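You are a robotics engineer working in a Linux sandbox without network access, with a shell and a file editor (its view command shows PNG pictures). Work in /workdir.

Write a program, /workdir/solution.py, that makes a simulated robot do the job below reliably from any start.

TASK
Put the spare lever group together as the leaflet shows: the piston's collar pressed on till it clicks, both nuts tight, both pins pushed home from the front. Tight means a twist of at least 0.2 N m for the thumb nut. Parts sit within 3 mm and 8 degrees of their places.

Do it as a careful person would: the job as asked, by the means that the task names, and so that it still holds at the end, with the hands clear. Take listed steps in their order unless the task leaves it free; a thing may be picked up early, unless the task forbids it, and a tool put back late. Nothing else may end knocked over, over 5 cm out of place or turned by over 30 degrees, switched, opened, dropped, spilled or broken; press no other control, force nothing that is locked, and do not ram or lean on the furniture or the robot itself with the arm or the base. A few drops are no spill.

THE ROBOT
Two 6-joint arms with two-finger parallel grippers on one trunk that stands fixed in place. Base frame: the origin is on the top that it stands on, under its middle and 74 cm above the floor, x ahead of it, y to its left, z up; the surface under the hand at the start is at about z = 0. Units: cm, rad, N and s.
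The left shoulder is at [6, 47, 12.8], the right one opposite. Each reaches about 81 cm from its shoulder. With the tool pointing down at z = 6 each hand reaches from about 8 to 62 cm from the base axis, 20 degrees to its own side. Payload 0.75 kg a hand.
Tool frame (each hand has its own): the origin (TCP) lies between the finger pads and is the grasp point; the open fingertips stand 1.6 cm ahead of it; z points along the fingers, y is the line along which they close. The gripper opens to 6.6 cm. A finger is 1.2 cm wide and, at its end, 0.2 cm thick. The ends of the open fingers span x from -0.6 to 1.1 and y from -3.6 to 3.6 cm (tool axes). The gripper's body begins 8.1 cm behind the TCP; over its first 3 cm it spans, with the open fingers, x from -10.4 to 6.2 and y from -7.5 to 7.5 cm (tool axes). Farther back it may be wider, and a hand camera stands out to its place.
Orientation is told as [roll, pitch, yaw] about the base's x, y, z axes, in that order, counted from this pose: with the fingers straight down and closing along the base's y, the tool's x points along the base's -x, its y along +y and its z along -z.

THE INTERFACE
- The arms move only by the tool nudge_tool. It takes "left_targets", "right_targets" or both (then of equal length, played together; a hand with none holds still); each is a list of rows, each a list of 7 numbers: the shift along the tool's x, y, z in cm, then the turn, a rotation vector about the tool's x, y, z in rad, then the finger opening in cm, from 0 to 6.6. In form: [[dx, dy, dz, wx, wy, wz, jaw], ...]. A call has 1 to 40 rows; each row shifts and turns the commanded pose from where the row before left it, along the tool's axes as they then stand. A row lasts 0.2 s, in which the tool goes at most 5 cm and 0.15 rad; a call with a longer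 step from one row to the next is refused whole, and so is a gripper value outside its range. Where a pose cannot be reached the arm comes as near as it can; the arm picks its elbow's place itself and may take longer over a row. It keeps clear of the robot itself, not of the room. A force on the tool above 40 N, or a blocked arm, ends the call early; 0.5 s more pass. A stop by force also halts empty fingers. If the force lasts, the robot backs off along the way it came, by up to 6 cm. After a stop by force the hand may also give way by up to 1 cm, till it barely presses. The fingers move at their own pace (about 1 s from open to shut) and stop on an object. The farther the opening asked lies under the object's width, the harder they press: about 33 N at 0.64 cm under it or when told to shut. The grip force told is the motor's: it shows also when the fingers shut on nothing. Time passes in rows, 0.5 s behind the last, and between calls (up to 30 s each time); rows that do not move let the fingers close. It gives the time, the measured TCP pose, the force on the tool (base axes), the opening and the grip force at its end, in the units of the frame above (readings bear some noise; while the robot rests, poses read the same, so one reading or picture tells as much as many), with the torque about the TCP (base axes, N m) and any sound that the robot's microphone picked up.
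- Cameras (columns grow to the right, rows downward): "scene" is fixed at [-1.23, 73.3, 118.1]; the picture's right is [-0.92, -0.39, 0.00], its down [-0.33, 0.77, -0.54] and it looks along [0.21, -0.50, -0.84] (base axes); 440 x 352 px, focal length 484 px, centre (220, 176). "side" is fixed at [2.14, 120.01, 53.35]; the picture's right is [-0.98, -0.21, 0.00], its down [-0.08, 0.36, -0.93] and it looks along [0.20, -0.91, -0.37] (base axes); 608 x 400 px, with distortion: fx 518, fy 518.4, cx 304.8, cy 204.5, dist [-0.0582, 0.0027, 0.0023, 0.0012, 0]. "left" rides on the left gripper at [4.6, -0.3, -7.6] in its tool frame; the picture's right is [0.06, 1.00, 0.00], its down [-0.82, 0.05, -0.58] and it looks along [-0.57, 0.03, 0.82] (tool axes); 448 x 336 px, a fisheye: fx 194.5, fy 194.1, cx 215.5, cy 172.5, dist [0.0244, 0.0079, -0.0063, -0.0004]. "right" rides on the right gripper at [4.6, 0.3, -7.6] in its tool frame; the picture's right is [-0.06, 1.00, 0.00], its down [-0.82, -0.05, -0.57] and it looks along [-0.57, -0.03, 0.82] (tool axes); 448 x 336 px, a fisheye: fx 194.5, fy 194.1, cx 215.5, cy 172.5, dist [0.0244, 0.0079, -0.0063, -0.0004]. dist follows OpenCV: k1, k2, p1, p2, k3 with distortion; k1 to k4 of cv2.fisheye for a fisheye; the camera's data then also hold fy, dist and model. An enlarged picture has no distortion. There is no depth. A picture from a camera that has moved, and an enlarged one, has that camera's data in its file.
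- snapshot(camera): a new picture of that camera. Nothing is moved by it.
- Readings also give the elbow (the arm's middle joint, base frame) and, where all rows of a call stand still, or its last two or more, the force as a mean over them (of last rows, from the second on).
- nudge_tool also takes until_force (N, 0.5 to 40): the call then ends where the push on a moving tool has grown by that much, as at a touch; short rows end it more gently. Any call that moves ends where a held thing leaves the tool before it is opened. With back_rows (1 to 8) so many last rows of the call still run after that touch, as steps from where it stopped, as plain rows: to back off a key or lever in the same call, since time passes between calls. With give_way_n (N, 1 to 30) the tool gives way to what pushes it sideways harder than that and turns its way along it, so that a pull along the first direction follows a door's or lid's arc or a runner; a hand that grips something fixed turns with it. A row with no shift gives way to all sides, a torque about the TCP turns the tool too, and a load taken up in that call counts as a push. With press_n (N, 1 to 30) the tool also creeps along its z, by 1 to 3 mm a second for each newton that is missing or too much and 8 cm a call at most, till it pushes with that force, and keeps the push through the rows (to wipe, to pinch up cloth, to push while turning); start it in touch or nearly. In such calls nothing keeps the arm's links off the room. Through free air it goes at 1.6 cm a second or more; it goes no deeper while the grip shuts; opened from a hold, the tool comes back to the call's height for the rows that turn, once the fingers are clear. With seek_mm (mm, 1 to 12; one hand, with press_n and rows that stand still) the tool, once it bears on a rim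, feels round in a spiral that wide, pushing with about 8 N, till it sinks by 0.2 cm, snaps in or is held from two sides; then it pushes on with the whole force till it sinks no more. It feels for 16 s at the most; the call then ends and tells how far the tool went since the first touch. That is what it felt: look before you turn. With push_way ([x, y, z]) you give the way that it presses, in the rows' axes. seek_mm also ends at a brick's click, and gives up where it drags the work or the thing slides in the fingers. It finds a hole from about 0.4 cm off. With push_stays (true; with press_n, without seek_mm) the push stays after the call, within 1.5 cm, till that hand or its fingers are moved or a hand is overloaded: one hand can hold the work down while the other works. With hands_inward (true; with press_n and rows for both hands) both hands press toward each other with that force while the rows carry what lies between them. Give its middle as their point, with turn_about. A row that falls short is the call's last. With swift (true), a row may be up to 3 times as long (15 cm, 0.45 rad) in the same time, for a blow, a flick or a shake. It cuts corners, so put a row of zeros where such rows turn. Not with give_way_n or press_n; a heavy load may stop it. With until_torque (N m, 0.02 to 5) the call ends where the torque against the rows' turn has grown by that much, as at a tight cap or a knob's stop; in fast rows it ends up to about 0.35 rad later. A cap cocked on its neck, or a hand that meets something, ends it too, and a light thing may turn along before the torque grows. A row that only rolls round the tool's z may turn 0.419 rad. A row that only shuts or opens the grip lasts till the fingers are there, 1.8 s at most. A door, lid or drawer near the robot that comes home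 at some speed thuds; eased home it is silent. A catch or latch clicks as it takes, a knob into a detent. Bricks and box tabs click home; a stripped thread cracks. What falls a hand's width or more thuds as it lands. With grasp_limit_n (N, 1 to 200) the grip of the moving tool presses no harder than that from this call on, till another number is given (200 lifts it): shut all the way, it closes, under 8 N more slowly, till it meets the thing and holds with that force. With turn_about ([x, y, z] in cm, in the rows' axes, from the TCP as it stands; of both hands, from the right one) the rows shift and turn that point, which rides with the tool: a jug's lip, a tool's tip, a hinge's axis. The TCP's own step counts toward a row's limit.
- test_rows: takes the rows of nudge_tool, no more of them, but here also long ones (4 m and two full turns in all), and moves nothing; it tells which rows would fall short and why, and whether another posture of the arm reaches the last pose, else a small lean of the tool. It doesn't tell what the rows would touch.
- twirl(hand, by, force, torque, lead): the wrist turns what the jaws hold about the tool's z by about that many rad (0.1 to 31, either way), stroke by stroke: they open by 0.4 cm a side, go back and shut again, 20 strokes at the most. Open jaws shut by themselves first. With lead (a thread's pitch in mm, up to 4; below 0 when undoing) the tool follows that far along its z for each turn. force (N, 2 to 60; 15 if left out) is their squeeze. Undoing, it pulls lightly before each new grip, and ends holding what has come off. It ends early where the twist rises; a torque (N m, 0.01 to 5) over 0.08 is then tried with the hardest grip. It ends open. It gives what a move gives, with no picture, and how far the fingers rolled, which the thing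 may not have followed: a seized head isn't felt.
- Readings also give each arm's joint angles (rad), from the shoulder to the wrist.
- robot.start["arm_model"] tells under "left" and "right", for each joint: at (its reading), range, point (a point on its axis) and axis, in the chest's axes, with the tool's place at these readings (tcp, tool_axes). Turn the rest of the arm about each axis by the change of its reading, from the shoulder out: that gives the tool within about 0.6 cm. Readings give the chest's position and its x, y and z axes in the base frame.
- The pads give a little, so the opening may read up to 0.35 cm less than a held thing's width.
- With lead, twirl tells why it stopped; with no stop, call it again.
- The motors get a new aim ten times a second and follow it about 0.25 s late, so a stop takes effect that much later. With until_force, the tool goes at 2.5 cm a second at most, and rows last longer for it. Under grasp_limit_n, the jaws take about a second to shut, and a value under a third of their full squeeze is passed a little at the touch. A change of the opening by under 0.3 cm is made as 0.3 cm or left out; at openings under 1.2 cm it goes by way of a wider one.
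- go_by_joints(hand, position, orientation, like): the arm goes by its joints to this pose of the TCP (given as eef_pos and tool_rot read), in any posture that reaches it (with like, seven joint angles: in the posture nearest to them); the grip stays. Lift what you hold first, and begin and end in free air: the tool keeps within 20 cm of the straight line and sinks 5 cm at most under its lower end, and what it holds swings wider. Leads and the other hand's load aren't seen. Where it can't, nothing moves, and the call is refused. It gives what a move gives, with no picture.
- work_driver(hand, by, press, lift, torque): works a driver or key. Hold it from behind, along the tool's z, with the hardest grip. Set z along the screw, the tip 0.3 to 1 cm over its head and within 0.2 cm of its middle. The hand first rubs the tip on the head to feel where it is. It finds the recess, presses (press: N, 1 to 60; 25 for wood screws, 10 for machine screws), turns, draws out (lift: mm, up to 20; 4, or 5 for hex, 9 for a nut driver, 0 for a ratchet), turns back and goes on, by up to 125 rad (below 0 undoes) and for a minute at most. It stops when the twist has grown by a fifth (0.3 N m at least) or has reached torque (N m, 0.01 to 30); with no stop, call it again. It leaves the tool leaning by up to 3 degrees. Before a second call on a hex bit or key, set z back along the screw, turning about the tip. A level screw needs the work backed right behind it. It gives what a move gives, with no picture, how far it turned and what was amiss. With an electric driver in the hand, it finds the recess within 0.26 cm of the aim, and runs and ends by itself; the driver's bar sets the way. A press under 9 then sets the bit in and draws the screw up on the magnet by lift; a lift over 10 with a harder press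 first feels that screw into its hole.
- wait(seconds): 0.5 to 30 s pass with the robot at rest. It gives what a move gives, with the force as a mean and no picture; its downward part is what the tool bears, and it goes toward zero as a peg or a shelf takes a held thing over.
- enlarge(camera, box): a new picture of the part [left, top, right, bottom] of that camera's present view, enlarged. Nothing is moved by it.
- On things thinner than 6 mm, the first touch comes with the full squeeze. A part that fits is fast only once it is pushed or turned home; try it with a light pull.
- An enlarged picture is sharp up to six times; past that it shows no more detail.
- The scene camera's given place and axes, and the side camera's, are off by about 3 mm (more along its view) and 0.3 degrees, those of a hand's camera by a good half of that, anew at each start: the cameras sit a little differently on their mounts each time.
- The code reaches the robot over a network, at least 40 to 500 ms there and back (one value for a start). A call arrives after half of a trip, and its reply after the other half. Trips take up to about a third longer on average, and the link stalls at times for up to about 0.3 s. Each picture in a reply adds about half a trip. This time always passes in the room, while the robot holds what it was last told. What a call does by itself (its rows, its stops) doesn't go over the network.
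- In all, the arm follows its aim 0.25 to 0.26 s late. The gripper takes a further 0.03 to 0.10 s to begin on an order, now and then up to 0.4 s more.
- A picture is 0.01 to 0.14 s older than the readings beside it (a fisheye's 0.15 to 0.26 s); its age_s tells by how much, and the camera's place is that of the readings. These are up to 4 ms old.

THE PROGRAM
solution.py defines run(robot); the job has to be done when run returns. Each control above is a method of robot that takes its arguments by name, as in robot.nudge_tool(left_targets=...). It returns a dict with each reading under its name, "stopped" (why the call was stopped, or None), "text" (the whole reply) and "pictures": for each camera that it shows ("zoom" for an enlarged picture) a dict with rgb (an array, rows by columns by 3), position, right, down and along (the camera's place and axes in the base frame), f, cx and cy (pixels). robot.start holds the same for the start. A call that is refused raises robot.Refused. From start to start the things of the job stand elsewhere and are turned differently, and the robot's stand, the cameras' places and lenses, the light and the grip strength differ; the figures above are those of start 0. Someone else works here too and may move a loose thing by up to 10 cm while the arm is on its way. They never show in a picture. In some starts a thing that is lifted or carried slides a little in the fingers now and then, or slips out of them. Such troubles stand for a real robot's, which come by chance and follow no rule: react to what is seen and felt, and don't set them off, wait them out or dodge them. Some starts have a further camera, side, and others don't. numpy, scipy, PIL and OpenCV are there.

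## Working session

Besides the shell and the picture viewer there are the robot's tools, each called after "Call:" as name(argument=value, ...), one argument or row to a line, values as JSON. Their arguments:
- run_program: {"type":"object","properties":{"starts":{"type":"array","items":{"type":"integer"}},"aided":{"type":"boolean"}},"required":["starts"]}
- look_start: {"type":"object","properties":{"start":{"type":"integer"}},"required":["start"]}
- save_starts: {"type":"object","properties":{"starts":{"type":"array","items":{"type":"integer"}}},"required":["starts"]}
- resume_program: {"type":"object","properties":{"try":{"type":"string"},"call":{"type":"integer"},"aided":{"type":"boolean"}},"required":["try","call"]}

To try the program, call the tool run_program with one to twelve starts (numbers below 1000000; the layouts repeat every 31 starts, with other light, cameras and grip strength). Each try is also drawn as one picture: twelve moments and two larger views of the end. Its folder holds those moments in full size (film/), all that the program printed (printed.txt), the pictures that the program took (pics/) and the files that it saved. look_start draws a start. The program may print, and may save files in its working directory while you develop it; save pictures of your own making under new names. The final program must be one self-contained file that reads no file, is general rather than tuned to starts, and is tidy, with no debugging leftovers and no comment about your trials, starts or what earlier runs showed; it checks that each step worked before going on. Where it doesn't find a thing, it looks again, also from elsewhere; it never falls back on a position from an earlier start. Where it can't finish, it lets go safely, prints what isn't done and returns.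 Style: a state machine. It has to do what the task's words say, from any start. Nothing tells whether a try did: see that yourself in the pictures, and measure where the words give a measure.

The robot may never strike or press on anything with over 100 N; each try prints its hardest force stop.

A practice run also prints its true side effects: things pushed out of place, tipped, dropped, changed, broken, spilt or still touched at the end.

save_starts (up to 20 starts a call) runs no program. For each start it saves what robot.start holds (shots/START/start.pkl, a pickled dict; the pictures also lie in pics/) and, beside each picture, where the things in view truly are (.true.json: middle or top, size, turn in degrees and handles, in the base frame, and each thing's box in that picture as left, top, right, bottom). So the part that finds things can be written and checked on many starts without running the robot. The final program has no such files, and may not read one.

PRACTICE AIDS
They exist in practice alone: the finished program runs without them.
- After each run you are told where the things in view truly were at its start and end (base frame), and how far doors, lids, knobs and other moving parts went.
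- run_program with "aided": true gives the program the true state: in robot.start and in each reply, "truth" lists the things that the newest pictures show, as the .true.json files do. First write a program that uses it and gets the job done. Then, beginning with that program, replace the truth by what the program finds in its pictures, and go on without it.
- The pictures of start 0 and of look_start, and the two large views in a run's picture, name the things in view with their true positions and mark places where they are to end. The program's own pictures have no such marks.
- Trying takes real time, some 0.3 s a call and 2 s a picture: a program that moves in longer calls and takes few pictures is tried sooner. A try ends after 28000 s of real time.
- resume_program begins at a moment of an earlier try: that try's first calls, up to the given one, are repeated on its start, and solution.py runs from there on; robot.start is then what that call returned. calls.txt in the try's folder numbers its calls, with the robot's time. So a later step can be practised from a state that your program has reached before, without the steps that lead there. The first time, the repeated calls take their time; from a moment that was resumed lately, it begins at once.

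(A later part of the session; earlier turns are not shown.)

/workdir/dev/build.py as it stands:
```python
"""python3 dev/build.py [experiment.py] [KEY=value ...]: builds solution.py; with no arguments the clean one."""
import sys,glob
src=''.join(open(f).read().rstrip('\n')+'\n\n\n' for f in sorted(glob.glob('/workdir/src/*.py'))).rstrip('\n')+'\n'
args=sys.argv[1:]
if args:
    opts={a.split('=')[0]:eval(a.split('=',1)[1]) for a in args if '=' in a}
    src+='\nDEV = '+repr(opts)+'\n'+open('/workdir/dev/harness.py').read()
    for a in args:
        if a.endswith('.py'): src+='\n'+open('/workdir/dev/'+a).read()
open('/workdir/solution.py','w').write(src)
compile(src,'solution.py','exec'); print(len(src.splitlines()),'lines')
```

```bash
cd /workdir && cat src/h_views.py
```

```text
# ---------------------------------------------------------------- what stands out from the table

def grid(*ranges):
    return np.stack(np.meshgrid(*(np.arange(*r) for r in ranges), indexing="ij"), -1).astype(float)


WORK_AREA = grid((2, 60.1, 0.5), (-52, 52.1, 0.5), (0, 1)).reshape(-1, 3)
TALLEST = 19.5  # of the things on the table, but for leaflets and walls
LEAFLET_SLOPE = 0.28  # a leaflet that stands on the table leans back by at least this much
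TILTS = np.array([EYE] + [rot(rot_z(a)[:, 0] * tilt) for tilt in np.arange(1, 9) * 0.1 for a in np.arange(16) * math.pi / 8])


def hues(rgb):
    """How green, how warm and how bright each pixel is."""
    r, g, b = np.log(cv2.GaussianBlur(rgb.astype(np.float32), (0, 0), 0.6) + 3).transpose(2, 0, 1)
    return np.dstack([g - (r + b) / 2, r - b, g])


def perches(kind, support, solids):
    """The poses in which a round part comes to rest on a `support` or leans on it, among these solids."""
    pitch, points = 0.3, support.points()
    low, high = points.min(0) - 2 * kind.high[0], points.max(0) + 2 * kind.high[0]
    spots = grid((low[0], high[0], pitch), (low[1], high[1], pitch), (0, 1))[:, :, 0]
    tops = np.zeros(spots.shape[:2])
    for at, size in solids:
        under = Room([(at, size)], table=False).distance(spots.reshape(-1, 3) + UP * at[2, 3]) <= 0
        tops = np.maximum(tops, under.reshape(tops.shape) * carry(at, CUBE * size[:3])[:, 2].max())
    sole = kind.points[kind.points[:, 2] < 0.05]
    lifts = np.array([np.max([np.roll(tops, -np.round(p[:2] / pitch).astype(int), (0, 1)) - p[2] for p in sole @ R.T], 0)
                      for R in TILTS])
    spots[..., 2], tilts = lifts.min(0), TILTS[lifts.argmin(0)]
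    resting = (spots[..., 2] > 0.1) & (tilts[..., 2, 2] > TILTS[-1, 2, 2] + 0.01)
    return np.array([frame(R, spot) for R, spot in zip(tilts[resting], spots[resting])])


class View:
    """A picture, with the pixels that show the bare table, dark things, and anything but the robot."""

    def __init__(self, picture, camera, robot_solids):
        self.picture, self.camera = picture, camera
        self.reading = camera.holder and camera.holder.reading.copy()
        self.open = ~self.covered(robot_solids, 2)
        if camera.holder:
            tips = picture.project(carry(inv(camera.pose), [PINCH + (0, s * camera.holder.width / 2, 0) for s in (-1, 1)]))
            v, u = np.indices(self.open.shape)
            margin = 0.03 * picture.f[0]
            between = (u > tips[0, 0] + margin) & (u < tips[1, 0] - margin) & (v < picture.centre[1] + 0.5 * picture.f[0])
            self.open &= between | (v < tips[:, 1].min() - margin)
        hue = hues(picture.rgb)
        if camera.table_hue is None:
            seen = self.sample(hue, WORK_AREA[::7])[self.sample(self.open, WORK_AREA[::7])]
            near = (seen[:, 0] > 0.07) & (seen[:, 0] < 0.25) & (seen[:, 1] < 0.8)
            for _ in range(3):
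                camera.table_hue = np.median(seen[near], 0) if near.any() else None
                near = near.any() and (np.abs(seen - camera.table_hue) < (0.05, 0.12, 0.6)).all(1)
        off = hue - (9.0 if camera.table_hue is None else camera.table_hue)
        unlike = (off[..., 0] / 0.06) ** 2 + (off[..., 1] / 0.16) ** 2
        like = ((unlike < 0.5) & (np.abs(off[..., 2]) < 0.7)).astype(np.float32)
        shade = cv2.GaussianBlur(off[..., 2].astype(np.float32) * like, (0, 0), 9) / (cv2.GaussianBlur(like, (0, 0), 9) + 0.01)
        lighter = off[..., 2] - shade
        self.table = unlike + (lighter / 0.42) ** 2 < 1
        self.dark = ~self.table & (lighter < -0.1) & (off[..., 1] < 0.3 + 0.3 * lighter ** 2)

    def pose(self):
        """Where the camera was, by what is known now."""
        arm = self.camera.holder
        return arm.pose_at(self.reading + arm.offsets) @ self.camera.pose if arm else self.camera.pose

    def sample(self, image, points):
        """The image's values at points of the base frame; zero for those outside the picture."""
        local = carry(inv(self.pose()), points)
        uv = self.picture.project(local)
        inside = self.picture.shows(uv, 1) & (local[..., 2] > 1)
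        u, v = np.moveaxis(np.round(uv * inside[..., None]).astype(int), -1, 0)
        return image[v, u] * inside.reshape(inside.shape + (1,) * (image.ndim - 2))

    def covered(self, solids, margin):
        """The pixels that these solids cover."""
        image, back = np.zeros(self.picture.rgb.shape[:2], np.uint8), inv(self.pose())
        for solid in solids:
            points = carry(back, solid_skin(solid, 3.0))
            uv = self.picture.project(points[points[:, 2] > 0.2 * np.linalg.norm(points, axis=1)])
            if len(uv) > 2:
                cv2.fillConvexPoly(image, cv2.convexHull(np.round(uv).astype(np.int32)), 1)
        return cv2.dilate(image, np.ones((2 * margin + 1,) * 2)) > 0

    def marks(self, kind):
        """The pixels that may show a part of this kind."""
        if kind in (SEAL, NUT):
            return self.dark
        return ~self.table & ~self.dark if kind is SPACER else ~self.table

    def lacks(self, thing):
        """Whether the bare table shows where a thing is believed to stand."""
        points = thing.points()
        seen = self.sample(self.open, points)
        bare = self.sample(cv2.erode(self.table.astype(np.uint8), np.ones((3, 3))) > 0, points)
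        return seen.mean() > 0.5 and bare[seen].mean() > (0.15 if thing.kind in (HEAD, BOARD) else 0.5)

    def likely_poses(self, kind, rest, spots, taken):
        """Poses at which a thing in its pose of `rest` is all marked, with little that is marked round its foot."""
        marks, usable = self.marks(kind), self.open & ~taken
        play = max(1, round(0.3 * self.picture.f[0] / max(self.pose()[2, 3], 40.0)))
        wide = cv2.dilate(marks.astype(np.uint8), np.ones((2 * play + 1,) * 2)) > 0
        body = carry(rest, kind.points)
        inner = body[np.random.default_rng(0).permutation(len(body))[:60]]
        foot = body[body[:, 2] < body[:, 2].min() + 1.3] * (1, 1, 0)
        ways = np.array([rot_z(a)[:, 0] for a in np.arange(24) * math.pi / 12])
        rim = np.array([foot[r > r.max() - 0.02].mean(0) for r in ways @ foot.T]) + ways
        span = 0.0 if stands_up(rest) and kind.symmetry != 1 and kind is not COVER else math.pi * (1 if kind is COVER else 2)
        spots = spots[::1 if kind.radius < 10 else 3]
        spots = spots[self.sample(wide & usable, spots + inner[np.argmin(np.linalg.norm(inner, axis=1))])]
        eye, rated = self.pose()[:3, 3], []
        for yaw in np.arange(0, span + 0.01, 1.1 / min(kind.radius, 11.0)):
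            R, here = rot_z(yaw).T, spots
            for point in inner[:12] @ R:
                here = here[~self.sample(self.open & ~wide, here + point)]
            here = here[self.sample(usable, here[:, None] + inner[:12] @ R).mean(1) > 0.6]
            sight = eye - here
            facing = -(sight @ (ways @ R).T) * body[:, 2].max() < sight[:, 2:]
            bare = (self.sample(usable & ~marks, here[:, None] + rim @ R) & facing).sum(1) / facing.sum(1)
            here, bare = here[bare > 0.35], bare[bare > 0.35]
            seen = self.sample(usable, here[:, None] + inner @ R)
            filled = (self.sample(wide, here[:, None] + inner @ R) & seen).sum(1) / (seen.sum(1) + 0.5)
            score = filled ** 4 * bare
            rated += [(score[i], flat(*here[i], yaw) @ rest) for i in np.argsort(-score)[:20 if span else 400]]
        picked, shapes, large = [], np.full((1, *inner.shape), np.inf), kind.radius > 10
        for score, pose in sorted(rated, key=lambda r: -r[0]):
            if score < 0.3 or len(picked) == (8 if large else 50):
                break
            if np.linalg.norm(shapes - carry(pose, inner), axis=2).mean(1).min() > max(2.2, 0.4 * kind.radius):
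                picked.append(pose)
                shapes = np.vstack([shapes, carry(pose, inner)[None]])
        return picked if large else sorted(picked, key=lambda pose: -self.overlap(kind, pose, taken))[:6]

    def likeliest(self, kind, poses):
        """The few of these poses, well apart, at which a part's edges and its marks show best."""
        back = inv(self.pose())
        points, tangents = edge_samples(self.picture, kind.body, back @ shift(*poses[:, :3, 3].mean(0)), (), 4, 70)

        def placed(local):
            return local @ poses[:, :3, :3].transpose(0, 2, 1) + poses[:, None, :3, 3]

        uv, ahead = (self.picture.project(carry(back, placed(p))) for p in (points, points + 0.01 * tangents))
        nearness = self.picture.edge_nearness(uv, (ahead - uv)[..., ::-1] * (-1, 1), 3)
        marked = self.sample(self.marks(kind) & self.open, placed(kind.points[::5] * (0.85, 0.85, 1)))
        scores, picked = nearness.sum(1) / max(len(points), 1) * marked.mean(1), []
        while scores.max() > 0.3 and len(picked) < 3:
            picked.append(poses[scores.argmax()])
            scores[np.linalg.norm(poses[:, :3, 3] - picked[-1][:3, 3], axis=1) < 1.5] = 0
        return picked

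    def overlap(self, kind, pose, others):
        """How well the marked pixels at and round a thing match its outline, from 0 to 1."""
        eye, body = self.pose()[:3, 3], carry(pose, kind.points)
        shadow = eye + (body - eye) * eye[2] / np.maximum(eye[2] - body[:, 2:], 5.0)
        pitch = max(0.15, np.ptp(shadow, axis=0).max() / 90)
        spots = grid(*((low - 1.5, high + 1.5, pitch) for low, high in zip(shadow.min(0)[:2], shadow.max(0))), (0, 1))[:, :, 0]
        local = carry(inv(pose), spots.reshape(-1, 3))
        inside = np.any([s.hides(carry(inv(pose), eye), local, 1.01) for s in kind.body], 0).reshape(spots.shape[:2])
        near = (ndimage.distance_transform_edt(~inside) * pitch < 1.3) & self.sample(self.open & ~others, spots)
        marked = self.sample(self.marks(kind), spots) & near
        return (inside & marked).sum() / max((inside & near | marked).sum(), 1)


class Unsurveyed:
    """Before the table has been seen, something tall may stand anywhere on it."""

    @staticmethod
    def distance(points):
        return outside(points[:, 2] - TALLEST, 14.0 - points[:, 0])


class Clutter:
    """The things that are no part of the job, as the space that no view shows to be empty."""

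    LOW, HIGH = np.array([4.0, -66.0, 0.0]), np.array([74.0, 66.0, 29.0])

    def __init__(self, views, known):
        cells = grid(*zip(self.LOW, self.HIGH))
        empty = np.zeros(cells.shape[:3], bool)
        for view in views:
            bare = ndimage.distance_transform_edt(view.table & view.open) / view.picture.f[0]
            empty |= view.sample(bare, cells) * np.linalg.norm(cells - view.pose()[:3, 3], axis=-1) > 0.6
        foreign = sum(view.sample(~view.table & view.open & ~view.covered(known, 3), cells[:, :, 0]) * 1 for view in views)
        apart = Room(known, table=False).distance(cells[:, :, 0].reshape(-1, 3)).reshape(foreign.shape) > 2.0
        foot = ndimage.binary_opening(~empty[:, :, 0] & (foreign >= 2) & apart, np.ones((2, 2)))
        standing = foot[:, :, None] & (np.cumsum(empty, 2) == 0)
        walls = ndimage.maximum_filter(ndimage.uniform_filter(foot * 1.0, 19, mode="nearest") > 0.88, 25)
        towers = ndimage.binary_opening(standing[:, :, 9] & ~walls, np.ones((4, 4)))
        overhang = (ndimage.distance_transform_edt(~towers) < 5.5) & towers.any() & apart
        hanging = ndimage.binary_opening(~empty & overhang[:, :, None] & (cells[..., 2] > 8), np.ones((2, 2, 2)))
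        leaning = np.dstack([np.roll(foot, int(z * LEAFLET_SLOPE), 0) for z in cells[0, 0, :, 2]])
        self.solid = np.where(walls[:, :, None], standing & leaning, standing & (cells[..., 2] <= TALLEST))
        self.solid |= hanging & (cells[..., 2] <= TALLEST) & (leaning | ~standing | ~walls[:, :, None])
        self.field = ndimage.distance_transform_edt(~self.solid) - 0.5

    def distance(self, points):
        inside = np.clip(points, self.LOW, self.HIGH - 1)
        near = ndimage.map_coordinates(self.field, (inside - self.LOW).T, order=1)
        return np.maximum(near, np.hypot(np.maximum(near, 0), np.linalg.norm(points - inside, axis=1)) - 0.01)
```

```bash
cd /workdir && ls runs/091_start1033/pics/*.png | tail -40 | tr '\n' ' '; ls runs/091_start1028/pics/*.png | tail -14 | tr '\n' ' '; cat dev/mont.py; cat dev/off.py; python3 dev/build.py x7.py tries=3 stop=4
```

```text
runs/091_start1033/pics/457_zoom.png runs/091_start1033/pics/461_left.png runs/091_start1033/pics/462_scene.png runs/091_start1033/pics/463_zoom.png runs/091_start1033/pics/464_zoom.png runs/091_start1033/pics/467_right.png runs/091_start1033/pics/469_zoom.png runs/091_start1033/pics/470_zoom.png runs/091_start1033/pics/472_left.png runs/091_start1033/pics/473_right.png runs/091_start1033/pics/474_zoom.png runs/091_start1033/pics/475_zoom.png runs/091_start1033/pics/476_zoom.png runs/091_start1033/pics/477_zoom.png runs/091_start1033/pics/478_zoom.png runs/091_start1033/pics/479_zoom.png runs/091_start1033/pics/480_scene.png runs/091_start1033/pics/481_zoom.png runs/091_start1033/pics/482_zoom.png runs/091_start1033/pics/483_zoom.png runs/091_start1033/pics/484_zoom.png runs/091_start1033/pics/485_zoom.png runs/091_start1033/pics/486_zoom.png runs/091_start1033/pics/487_zoom.png runs/091_start1033/pics/488_zoom.png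 runs/091_start1033/pics/489_zoom.png runs/091_start1033/pics/490_side.png runs/091_start1033/pics/491_zoom.png runs/091_start1033/pics/492_zoom.png runs/091_start1033/pics/493_zoom.png runs/091_start1033/pics/494_zoom.png runs/091_start1033/pics/495_zoom.png runs/091_start1033/pics/496_zoom.png runs/091_start1033/pics/500_left.png runs/091_start1033/pics/501_scene.png runs/091_start1033/pics/502_zoom.png runs/091_start1033/pics/503_zoom.png runs/091_start1033/pics/506_right.png runs/091_start1033/pics/508_zoom.png runs/091_start1033/pics/509_zoom.png runs/091_start1028/pics/245_zoom.png runs/091_start1028/pics/248_zoom.png runs/091_start1028/pics/254_zoom.png runs/091_start1028/pics/256_right.png runs/091_start1028/pics/258_zoom.png runs/091_start1028/pics/261_zoom.png runs/091_start1028/pics/271_zoom.png runs/091_start1028/pics/282_zoom.png runs/091_start1028/pics/288_left.png runs/091_start1028/pics/290_zoom.png runs/091_start1028/pics/292_zoom.png runs/091_start1028/pics/297_zoom.png runs/091_start1028/pics/305_left.png runs/091_start1028/pics/306_zoom.png import sys
from PIL import Image, ImageDraw
def mont(files,out,cols=3,size=560,rot=False):
    ims=[Image.open(f).convert('RGB') if isinstance(f,str) else Image.fromarray(f) for f in files]
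    rows=(len(ims)+cols-1)//cols
    o=Image.new('RGB',(cols*size,rows*size))
    for i,im in enumerate(ims):
        s=size/max(im.size); im=im.resize((int(im.width*s),int(im.height*s)),Image.LANCZOS)
        if rot: im=im.rotate(180)
        ImageDraw.Draw(im).text((3,3),files[i].split('/')[-1] if isinstance(files[i],str) else str(i),fill=(255,255,0))
        o.paste(im,((i%cols)*size,(i//cols)*size))
    o.save(out)
if __name__=='__main__':
    mont(sys.argv[4:],sys.argv[1],int(sys.argv[2]),abs(int(sys.argv[3])),int(sys.argv[3])<0)
"""Offline planning on saved starts."""
import sys,glob,json,pickle,time
src=''.join(open(f).read()+'\n\n' for f in sorted(glob.glob('/workdir/src/*.py')))
DEV={'draw':0}
exec(compile(src,'src','exec')); exec(open('/workdir/dev/harness.py').read())
G.log=open('/tmp/off.log','w')
class Fake:
    def __init__(s,i): s.start=pickle.load(open(f'/workdir/shots/{i}/start.pkl','rb'))
def truths(i):
    return list({(t['name'],tuple(t['centre'])):t for f in glob.glob(f'/workdir/shots/{i}/pics/*.true.json') for t in json.load(open(f))['things']}.values())
def load_pic(path):
    d=json.load(open(path+'.json')); d['rgb']=np.array(Image.open(path+'.png').convert('RGB')); return d
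3096 lines
```

```bash
cd /workdir && P=runs/091_start1033/pics; Q=runs/091_start1028/pics; python3 dev/mont.py /tmp/m.png 3 400 $P/506_right.png $P/508_zoom.png $P/509_zoom.png $P/502_zoom.png $Q/305_left.png $Q/306_zoom.png
```

```text
(no output)
```

View /tmp/m.png

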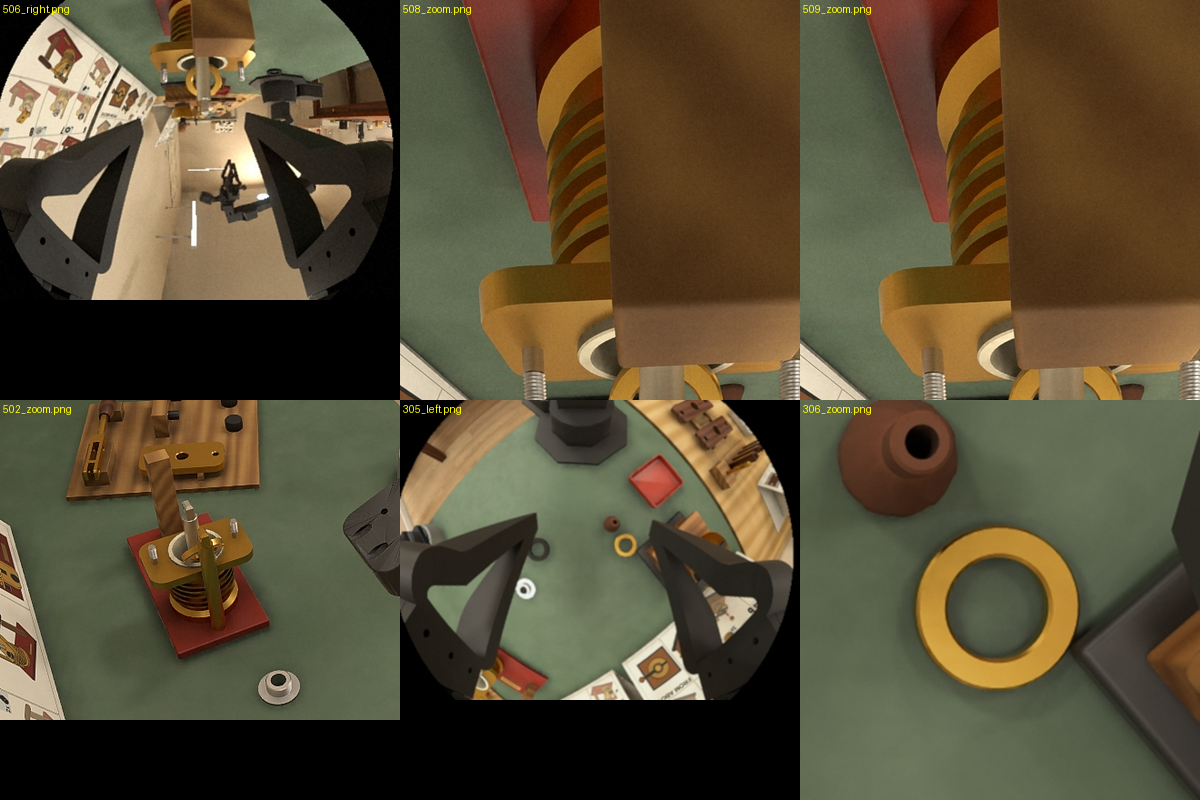

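Call:
run_program(
  starts=[1022,1028,1033],
  aided=true,
)

```text
start 1022: the program ran to its end; ended at 410 s after 241 calls; force stops 0; side effects: none; picture: runs/092_start1022/film.png
truly, at the start (base frame, cm): spare group head middle [14.6, 24.3, 7.9], turned 166.0 degrees; cylinder liner middle [36.7, 29.6, 3.2], turned 112.0 degrees; piston middle [45.2, 30.8, 6.4], turned -100.0 degrees; piston seal middle [22.2, 39.5, 0.4], turned -91.0 degrees; piston seal middle [10.8, 1.2, 0.4], turned -136.0 degrees; spacer ring middle [33.1, 13.0, 0.4], turned 45.0 degrees; cylinder cover middle [28.0, -16.3, 2.3], turned -84.0 degrees; hand lever middle [40.2, -21.6, 3.9], turned -84.0 degrees; cross pin middle [32.0, -25.4, 3.4], turned -84.0 degrees; cross pin middle [32.5, -30.4, 3.4], turned -84.0 degrees; piston collar middle [41.0, 12.9, 0.8], turned -118.0 degrees; thumb nut middle [22.1, -26.0, 1.6], turned -84.0 degrees; thumb nut middle [22.7, -32.0, 1.6], turned -84.0 degrees; parts board middle [31.2, -22.5, 2.4], turned -84.0 degrees; lever group leaflet middle [59.3, 3.6, 13.3], turned -90.0 degrees; mill crank middle [36.6, 49.2, 16.3], turned -90.0 degrees
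truly, at the end (base frame, cm): spare group head middle [14.6, 24.3, 7.9], turned 166.0 degrees; cylinder liner middle [18.4, 23.3, 6.4], turned 99.0 degrees; piston middle [18.3, 23.4, 9.4], turned -14.0 degrees; piston seal middle [22.2, 39.5, 0.4], turned -91.0 degrees; piston seal middle [18.4, 23.4, 5.9], turned 94.0 degrees; spacer ring middle [18.4, 23.3, 6.7], turned -75.0 degrees; cylinder cover middle [28.0, -16.3, 2.3], turned -84.0 degrees; hand lever middle [40.2, -21.6, 3.9], turned -84.0 degrees; cross pin middle [32.0, -25.4, 3.4], turned -84.0 degrees; cross pin middle [32.5, -30.4, 3.4], turned -84.0 degrees; piston collar middle [41.0, 12.9, 0.8], turned -118.0 degrees; thumb nut middle [22.1, -26.0, 1.6], turned -84.0 degrees; thumb nut middle [22.7, -32.0, 1.6], turned -84.0 degrees; worn cone burr middle [22.6, 46.4, 2.0], turned -90.0 degrees; mill crank middle [36.6, 49.2, 16.3], turned -90.0 degrees; crank nut middle [36.6, 53.4, 16.3], turned -90.0 degrees
[241] Not done: put the second seal on; put the collar on; press the collar till it clicks; put the cover on; s
calls 241 t 409.6 real 251 cpu 82

start 1028: the program ran to its end; ended at 397 s after 287 calls; force stops 0; side effects: none; picture: runs/092_start1028/film.png
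truly, at the start (base frame, cm): spare group head middle [36.8, -7.1, 7.9], turned 12.0 degrees; cylinder liner middle [37.6, 12.2, 3.2], turned 84.0 degrees; piston middle [43.7, 23.6, 6.4], turned -108.0 degrees; piston seal middle [21.6, 22.0, 0.4], turned 66.0 degrees; piston seal middle [13.9, 1.3, 0.4], turned -15.0 degrees; spacer ring middle [30.5, 26.8, 0.4], turned 137.0 degrees; cylinder cover middle [35.6, -24.0, 2.3], turned -95.0 degrees; hand lever middle [46.5, -31.5, 3.9], turned -95.0 degrees; cross pin middle [37.7, -33.7, 3.4], turned -95.0 degrees; cross pin middle [37.3, -38.7, 3.4], turned -95.0 degrees; piston collar middle [25.7, 14.2, 0.8], turned -96.0 degrees; thumb nut middle [26.0, -31.9, 1.6], turned 175.0 degrees; thumb nut middle [27.4, -38.4, 1.6], turned -95.0 degrees; crank nut middle [41.6, 43.4, 16.3], turned -90.0 degrees; mill hopper middle [41.6, 43.4, 11.5], turned -90.0 degrees; mill crank middle [41.6, 39.2, 16.3], turned -90.0 degrees
truly, at the end (base frame, cm): spare group head middle [36.8, -7.1, 7.9], turned 12.0 degrees; cylinder liner middle [32.9, -7.9, 6.4], turned 155.0 degrees; piston middle [32.9, -7.9, 9.4], turned 12.0 degrees; piston seal middle [21.6, 22.0, 0.4], turned 66.0 degrees; piston seal middle [32.9, -7.9, 5.6], turned -77.0 degrees; spacer ring middle [32.9, -8.0, 6.4], turned 164.0 degrees; cylinder cover middle [35.6, -24.0, 2.3], turned -95.0 degrees; hand lever middle [46.5, -31.5, 3.9], turned -95.0 degrees; cross pin middle [37.7, -33.7, 3.4], turned -95.0 degrees; cross pin middle [37.3, -38.7, 3.4], turned -95.0 degrees; piston collar middle [25.7, 14.2, 0.8], turned -96.0 degrees; thumb nut middle [26.0, -31.9, 1.6], turned 175.0 degrees; thumb nut middle [27.4, -38.4, 1.6], turned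 -95.0 degrees; parts board middle [37.6, -30.7, 2.4], turned -95.0 degrees; lever group leaflet middle [64.2, -6.6, 13.3], turned -90.0 degrees
[242] T: put the spacer ring on: the left arm stopped in row 11 (left hand): the held thing left the tool; the 
[245] T: put the spacer ring on: the left arm fell short
[287] Not done: put the second seal on; put the collar on; press the collar till it clicks; put the cover on; s
calls 287 t 396.2 real 237 cpu 50

start 1033: the program ran to its end; ended at 358 s after 240 calls; force stops 0; side effects: none; picture: runs/092_start1033/film.png
truly, at the start (base frame, cm): spare group head middle [36.3, 4.2, 7.9], turned -90.0 degrees; cylinder liner middle [44.6, 23.1, 3.2], turned 109.0 degrees; piston middle [44.7, 34.4, 6.4], turned -83.0 degrees; piston seal middle [13.1, 35.6, 0.4], turned -31.0 degrees; piston seal middle [23.8, 10.5, 0.4], turned -175.0 degrees; spacer ring middle [22.0, 21.5, 0.4], turned 154.0 degrees; cylinder cover middle [30.3, -17.8, 2.3], turned -111.0 degrees; hand lever middle [38.6, -28.1, 3.9], turned -111.0 degrees; cross pin middle [29.5, -27.7, 3.4], turned -111.0 degrees; cross pin middle [27.7, -32.4, 3.4], turned -111.0 degrees; piston collar middle [33.5, 23.2, 0.8], turned -76.0 degrees; thumb nut middle [20.5, -23.6, 1.6], turned -111.0 degrees; thumb nut middle [18.8, -30.2, 1.6], turned -149.0 degrees; parts board middle [30.2, -24.8, 2.4], turned -111.0 degrees; lever group leaflet middle [64.0, 4.4, 13.3], turned -90.0 degrees; mill crank middle [41.6, 49.2, 16.3], turned -90.0 degrees
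truly, at the end (base frame, cm): spare group head middle [36.3, 4.2, 7.9], turned -90.0 degrees; cylinder liner middle [36.3, 8.2, 6.4], turned -148.0 degrees; piston middle [36.3, 8.2, 9.4], turned 90.0 degrees; piston seal middle [13.1, 35.6, 0.4], turned -31.0 degrees; piston seal middle [36.3, 8.2, 4.2], turned 67.0 degrees; spacer ring middle [36.3, 8.1, 5.0], turned 155.0 degrees; cylinder cover middle [30.3, -17.8, 2.3], turned -111.0 degrees; hand lever middle [38.6, -28.1, 3.9], turned -111.0 degrees; cross pin middle [29.5, -27.7, 3.4], turned -111.0 degrees; cross pin middle [27.7, -32.4, 3.4], turned -111.0 degrees; piston collar middle [33.5, 23.2, 0.8], turned -76.0 degrees; thumb nut middle [20.5, -23.6, 1.6], turned -111.0 degrees; thumb nut middle [18.8, -30.2, 1.6], turned -149.0 degrees; lever group leaflet middle [64.0, 4.4, 13.3], turned -90.0 degrees; parts board middle [30.2, -24.8, 2.4], turned -111.0 degrees; mill crank middle [41.6, 49.2, 16.3], turned -90.0 degrees
[240] Not done: put the second seal on; put the collar on; press the collar till it clicks; put the cover on; s
calls 240 t 357.0 real 197 cpu 36
```

```bash
cd /workdir && paste <(cut -d' ' -f1,2,4 runs/091_start1022/calls.txt) <(cut -d' ' -f1,2,4 runs/092_start1022/calls.txt) | sed -n '1,140p' | awk '{printf "%s %s %s/%s | ", $1,$2,substr($3,1,2),substr($6,1,2)} NR%10==0{print ""}'; echo; grep -n "STATE\|PLAN\|PRINT" runs/092_start1022/log.txt | head -20; ls runs/092_start1022 | head -30; cat dev/harness.py | head -120
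```

```text
1 4.5 nu/nu | 2 5.7 nu/nu | 3 7.9 nu/nu | 4 8.1 en/en | 5 10.2 nu/nu | 6 10.4 en/en | 7 12.8 nu/nu | 8 13.1 en/en | 9 18.7 nu/nu | 10 19.9 nu/nu | 
11 22.1 nu/nu | 12 22.3 en/en | 13 24.4 nu/nu | 14 24.6 en/en | 15 26.9 nu/nu | 16 27.1 en/en | 17 27.6 sn/sn | 18 30.9 en/en | 19 32.5 en/en | 20 33.8 en/en | 
21 34.8 en/en | 22 35.8 sn/en | 23 39.9 en/sn | 24 41.4 en/en | 25 43.7 en/en | 26 45.8 nu/en | 27 46.0 en/nu | 28 46.6 en/en | 29 47.2 sn/en | 30 52.0 sn/sn | 
31 58.5 nu/sn | 32 59.7 nu/nu | 33 60.0 en/nu | 34 60.5 sn/en | 35 65.0 en/sn | 36 69.3 nu/en | 37 69.6 en/nu | 38 70.1 en/nu | 39 70.6 en/en | 40 71.5 en/en | 
41 72.0 en/en | 42 72.5 sn/en | 43 76.2 en/en | 44 77.5 sn/sn | 45 83.2 nu/en | 46 84.4 nu/sn | 47 84.6 en/nu | 48 85.1 en/en | 49 85.6 sn/en | 50 93.1 nu/sn | 
51 94.3 nu/nu | 52 94.5 en/nu | 53 95.0 sn/en | 54 98.7 en/sn | 55 100.0 sn/en | 56 101.9 en/sn | 57 102.5 en/en | 58 103.2 en/en | 59 106.3 nu/en | 60 106.6 en/nu | 
61 107.2 en/nu | 62 107.7 sn/en | 63 112.6 nu/en | 64 113.8 nu/sn | 65 114.0 sn/nu | 66 114.6 sn/nu | 67 116.4 en/nu | 68 119.6 nu/sn | 69 120.8 nu/sn | 70 121.1 sn/en | 
71 124.4 nu/nu | 72 125.5 nu/nu | 73 125.8 en/sn | 74 126.8 sn/nu | 75 129.4 en/en | 76 129.8 sn/sn | 77 131.7 en/en | 78 132.2 en/sn | 79 135.1 nu/en | 80 136.2 nu/en | 
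81 136.5 sn/nu | 82 142.4 nu/nu | 83 143.6 nu/sn | 84 143.8 en/nu | 85 144.4 sn/nu | 86 145.8 en/en | 87 147.3 sn/sn | 88 151.3 nu/en | 89 151.6 en/sn | 90 152.1 sn/nu | 
91 155.4 sn/nu | 92 158.1 sn/en | 93 160.0 sn/sn | 94 161.8 sn/nu | 95 167.0 nu/nu | 96 168.2 nu/nu | 97 169.4 nu/nu | 98 169.7 en/sn | 99 170.2 en/nu | 100 170.7 sn/en | 
101 173.3 sn/nu | 102 177.9 nu/en | 103 179.1 nu/nu | 104 179.4 en/nu | 105 179.9 en/nu | 106 180.4 en/nu | 107 181.2 sn/nu | 108 186.6 nu/nu | 109 187.8 nu/nu | 110 188.0 en/en | 
111 188.5 en/nu | 112 189.0 en/sn | 113 190.1 en/nu | 114 190.6 en/en | 115 191.1 sn/nu | 116 193.6 sn/en | 117 197.7 nu/nu | 118 198.8 nu/nu | 119 199.1 en/nu | 120 199.6 en/nu | 
121 200.1 sn/nu | 122 206.1 nu/nu | 123 207.3 nu/nu | 124 207.6 en/nu | 125 208.1 sn/nu | 126 209.8 en/nu | 127 211.3 sn/nu | 128 221.0 nu/en | 129 225.8 nu/nu | 130 226.1 sn/nu | 
131 227.4 nu/sn | 132 227.7 en/nu | 133 228.3 en/en | 134 231.3 nu/en | 135 231.6 en/nu | 136 233.5 nu/en | 137 235.1 nu/nu | 138 236.7 nu/nu | 139 238.1 nu/nu | 140 239.7 nu/nu | 

1:   0    0.0  STATE survey | put the liner in | real 0 cpu 1
370:  93  161.2  STATE draw_closer | put the liner in | real 131 cpu 69
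372:  93  161.2  STATE fetch | put the liner in | real 131 cpu 69
402: 110  188.3  PLAN left cost 0.00 grip 0.00 home
403: 110  188.3  STATE fit | put the liner in | real 141 cpu 70
435: 127  217.4  STATE check | put the liner in | real 156 cpu 71
439: 128  217.4  STATE fetch | put the piston in | real 157 cpu 72
469: 145  245.9  PLAN left cost 0.75 grip 0.60 home
470: 145  245.9  STATE fit | put the piston in | real 171 cpu 75
505: 165  283.1  STATE check | put the piston in | real 190 cpu 76
509: 166  283.1  STATE fetch | put the first seal on | real 191 cpu 77
535: 180  311.1  PLAN left cost 0.82 grip 0.64 home
536: 180  311.1  STATE fit | put the first seal on | real 203 cpu 78
580: 202  348.2  STATE check | put the first seal on | real 221 cpu 79
585: 203  348.2  STATE fetch | put the spacer ring on | real 222 cpu 79
610: 216  369.3  PLAN left cost 0.08 grip 0.00 home
611: 216  369.3  STATE fit | put the spacer ring on | real 230 cpu 80
657: 240  409.6  STATE check | put the spacer ring on | real 250 cpu 82
662: 241  409.6  PRINT Not done: put the second seal on; put the collar on; press the collar till it clicks; put the cover on; start a thumb nut; run a thumb nut down; start a thumb nut; run a thumb nut down; tighten a thumb nut; tighten a thumb nut; turn the piston rod into line; put the lever on; put a pin in; put a pin in; push a pin home; push a pin home
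calls.pkl
calls.txt
ck_00.pkl
ck_01.pkl
ck_02.pkl
ck_03.pkl
ck_04.pkl
film
film.png
log.txt
pics
printed.txt
solution.py
v0004.jpg
v0006.jpg
v0008.jpg
v0012.jpg
v0014.jpg
v0016.jpg
v0019.jpg
v0020.jpg
v0021.jpg
v0022.jpg
v0026.jpg
v0028.jpg
v0029.jpg
v0034.jpg
v0036.jpg
v0039.jpg
v0040.jpg
import pickle, time, os, sys, traceback, functools, builtins
from PIL import Image
np.set_printoptions(suppress=True,linewidth=200,precision=2)
class G: n=0; log=None; truth={}; t=0; depth=0; cpu=0; pics=0; t0=time.time(); last=None; calls=[]
def say(*a):
    if G.log is None: G.log=open('log.txt','w')
    builtins.print(f'{G.n:4d} {G.t:6.1f}',' '*G.depth,*a,file=G.log,flush=True)
NAMES={'spare group head':HEAD,'parts board':BOARD,'cylinder liner':LINER,'piston':PISTON,'piston seal':SEAL,'spacer ring':SPACER,'piston collar':COLLAR,'cylinder cover':COVER,'thumb nut':NUT,'hand lever':LEVER,'cross pin':PIN}
CENTRE={HEAD:(4,0,7.9),BOARD:(0,0,2.41),LINER:(0,0,3.2),PISTON:(0,0,6.4),SEAL:(0,0,.4),SPACER:(0,0,.4),COLLAR:(0,0,.8),COVER:(0,0,.5),NUT:(0,0,.8),LEVER:(5.42,0,0),PIN:(0,0,.45)}
def all_truths(robot):
    import glob,json
    T=truth_list(robot.start); c=[t['centre'] for t in T if t['name']=='spare group head']
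    for i in range(31):
        S=list({(t['name'],tuple(t['centre'])):t for f in glob.glob(f'/workdir/shots/{i}/pics/*.true.json') for t in json.load(open(f))['things']}.values())
        if c and any(t['centre']==c[0] for t in S): return S
    return T
def truth_list(r):
    t=r.get('truth')
    if isinstance(t,dict): t=t.get('things',[])
    return t or []
def true_pose(t):
    k=NAMES[t['name']]; M=flat(*t['centre'],math.radians(t['yaw']))
    if k is PIN: M=M@ALONG_Y
    return M@shift(*-np.array(CENTRE[k]))
def versus(thing):
    c=carry(thing.world(),CENTRE[thing.kind]); ts=[t for t in truth_list(G.last or {}) if NAMES.get(t['name']) is thing.kind]
    if not ts: return ''
    t=min(ts,key=lambda t:norm(c-t['centre']))
    return f"err {c-t['centre']} tilt {math.degrees(tilt_of(thing.world())):.1f}/{t['tilt']} yaw {math.degrees(yaw_of(thing.world())):.1f}/{t['yaw']}"
class Tap:
    def __init__(s,robot): s.r=robot; s.start=robot.start; s.Refused=robot.Refused
    def __getattr__(s,name):
        f=getattr(s.r,name)
        def call(**k):
            r=f(**k); G.n+=1; G.t=r.get('t',G.t)
            if truth_list(r): G.last=r
            G.calls.append((G.n,name,k,{a:b for a,b in r.items() if a not in('pictures','text')}))
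            if name in('enlarge','snapshot'): return r
            h=k.get('hand') or ('left' if 'left_targets' in k else 'right')
            rows=k.get(h+'_targets',[]); o={a:b for a,b in k.items() if 'targets' not in a}
            extra=[l for l in r['text'].splitlines() if not l.startswith(('t:','left','right','chest','truth'))]
            if h+'_eef_pos' in r: say('.',name[:5],h[0],len(rows),o or '','pos',np.array(r[h+'_eef_pos']),'F',np.array(r[h+'_wrist_force']),'M',np.array(r[h+'_moment']),'w',r[h+'_width'],r[h+'_finger_force'],str(extra)[:400] if extra else '',[(t['centre'][2],t['tilt']) for t in truth_list(r) if t['name'] in DEV.get('watch',())] or '')
            else: say('.',name,r['text'][:400])
            if name not in ('nudge_tool','wait'): say('   ',{a:b for a,b in r.items() if not a.startswith(('left','right','chest','truth','text','pictures'))})
            return r
        return call
    def __reduce__(s): return (str,('robot',))
def draw(pic,body,pose,blockers,im=None,col=(0,255,255)):
    im=pic.rgb.copy() if im is None else im
    p,t=edge_samples(pic,body,pose,blockers,5,1500)
    if len(p):
        uv,n,_=project_edges(pic,pose,p,t); sure=match_edges(pic,uv,n,1.0)[2]
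        for (u,v),k in zip(uv,sure): cv2.circle(im,(int(round(u*16)),int(round(v*16))),10,col if k>0.4 else (255,0,255),-1,cv2.LINE_AA,4)
    return im
def short(a):
    if isinstance(a,(Arm,Camera,Kind)): return a.name
    if isinstance(a,View): return a.camera.name
    if isinstance(a,Thing): return a.kind.name
    if isinstance(a,(float,np.floating)): return f'{a:.2f}'
    if isinstance(a,(int,str,bool)): return str(a)
    return '_'
def traced(cls,*names):
    for name in names:
        if not hasattr(cls,name): continue
        def make(f,name):
            @functools.wraps(f)
            def g(self,*a,**k):
                say(name+'('+','.join(map(short,a))+')'); G.depth+=1
                try: r=f(self,*a,**k)
                finally: G.depth-=1
                if isinstance(r,(float,bool,str,np.bool_)): say(' ->',short(r))
                return r
            return g
        setattr(cls,name,make(getattr(cls,name),name))
_locate=locate
def locate(*a,**k):
    G.fit=_locate(*a,**k); return G.fit
_measure=Cell.measure
def measure(self,pic,cam,thing,*a,**k):
    t0=time.process_time(); before=thing.world(); rel=self.belief.expect(cam,thing,thing.kind.radius); bl=self.blockers(cam,thing); G.fit=None
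    fit=_measure(self,pic,cam,thing,*a,**k); f=fit or G.fit; sd=np.sqrt(np.diag(rel[1]))
    if f:
        off=gap(rel[0],f.pose)
        say('  see',thing.kind.name,'OK' if fit else 'REJECTED',f'score {f.score:.2f} n {f.count} chi {off@np.linalg.solve(rel[1],off):.1f} off',off[:3],np.degrees(off[3:]).round(1),f'sd {sd[:3].max():.2f}',versus(thing),f'cpu {time.process_time()-t0:.1f}')
    else: say('  see',thing.kind.name,'NONE')
    if DEV.get('draw',1):
        pic.over=draw(pic,thing.body(),f.pose if f else rel[0],bl,getattr(pic,'over',None),(0,255,255) if fit else (255,255,0))
        Image.fromarray(pic.over).save(f'v{G.n:04d}.jpg',quality=88)
    return fit
Cell.measure=measure
_settle=Cell.settle
def settle(self,arm,goal,point=PINCH,way=-UP,*a,**k):
    r=_settle(self,arm,goal,point,way,*a,**k); m=self.miss(arm,goal,point,way)
    say(f'  settled across {m[0]:.2f} along {m[1]:.2f} turn {math.degrees(m[2]):.1f} band',arm.friction); return r
Cell.settle=settle
traced(Cell,'travel','ease')
traced(Hands,'take','bring','let_go','park','withdraw')
def checkpoint(obj,name):
    import types; m=sys.modules.setdefault(__name__,types.ModuleType(__name__)); m.__dict__.update(globals())
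    pickle.dump((G.n,obj),open(f'ck_{name}.pkl','wb')); say('CHECKPOINT',name,G.n)
Kind.__reduce__=lambda k:(kind_named,(k.name,))
def kind_named(name): return next(k for k in NAMES.values() if k.name==name)
class Loader(pickle.Unpickler):
    def find_class(s,m,n): return globals()[n] if n in globals() and not m.startswith(('numpy','builtins')) else super().find_class(m,n)
def restore(path,tap):
    G.n,obj=Loader(open(path,'rb')).load(); return obj
def addat(cell,k,pose,cov,holder=None):
    t=cell.add(k); t.put(pose,cov,holder); return t
def aided_things(cell,truths):
    out={}
    for t in truths:
        k=NAMES.get(t['name'])
        if k and not any(norm(carry(x.world(),CENTRE[k])-t['centre'])<1 for x in out.get(k,[])):
            cov=spread(0.15,0.02,0.003,0.02 if k.symmetry else 0.001) if k is not PIN else spread(.1,.1,.02,.02)
            out.setdefault(k,[]).append(addat(cell,k,true_pose(t),cov))
    if BOARD not in out: out[BOARD]=[addat(cell,BOARD,out[COVER][0].pose@inv(ON_BOARD[0][1]),spread(.2,.02,.003,.02))]
    return out
class BoxClutter:
    def __init__(s,truths):
        S=[]
```

```bash
cd /workdir && P=runs/091_start1022/pics; ls $P/*.png | sed 's/.*\///;s/.png//' | tr '\n' ' '; python3 dev/mont.py /tmp/m.png 8 200 $(ls $P/*.png | sed -n '11,200p' | head -88)
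```

```text
000_left 000_right 000_scene 000_side 005_zoom 007_zoom 010_zoom 015_zoom 018_zoom 020_zoom 021_scene 022_zoom 023_zoom 024_zoom 026_zoom 027_side 028_zoom 030_zoom 031_zoom 034_zoom 035_zoom 036_left 037_scene 041_zoom 042_left 043_zoom 046_zoom 047_zoom 049_zoom 050_zoom 051_zoom 052_left 053_zoom 055_scene 059_zoom 060_zoom 061_left 065_zoom 066_left 067_zoom 069_scene 070_zoom 071_zoom 072_zoom 075_zoom 076_zoom 077_left 081_right 082_scene 083_zoom 087_right 090_zoom 091_right 092_zoom 094_scene 095_zoom 096_zoom 099_right 103_zoom 104_right 105_zoom 106_scene 108_zoom 109_right 110_left 112_right 113_scene 114_side 119_zoom 120_zoom 121_left 122_scene 125_zoom 126_zoom 127_zoom 128_left 132_zoom 133_zoom 134_zoom 135_zoom 136_zoom 137_left 138_scene 141_zoom 142_zoom 143_left 147_zoom 148_left 149_zoom 150_scene 154_left 156_zoom 157_zoom 159_zoom 169_zoom 172_left 174_zoom 182_zoom 
```

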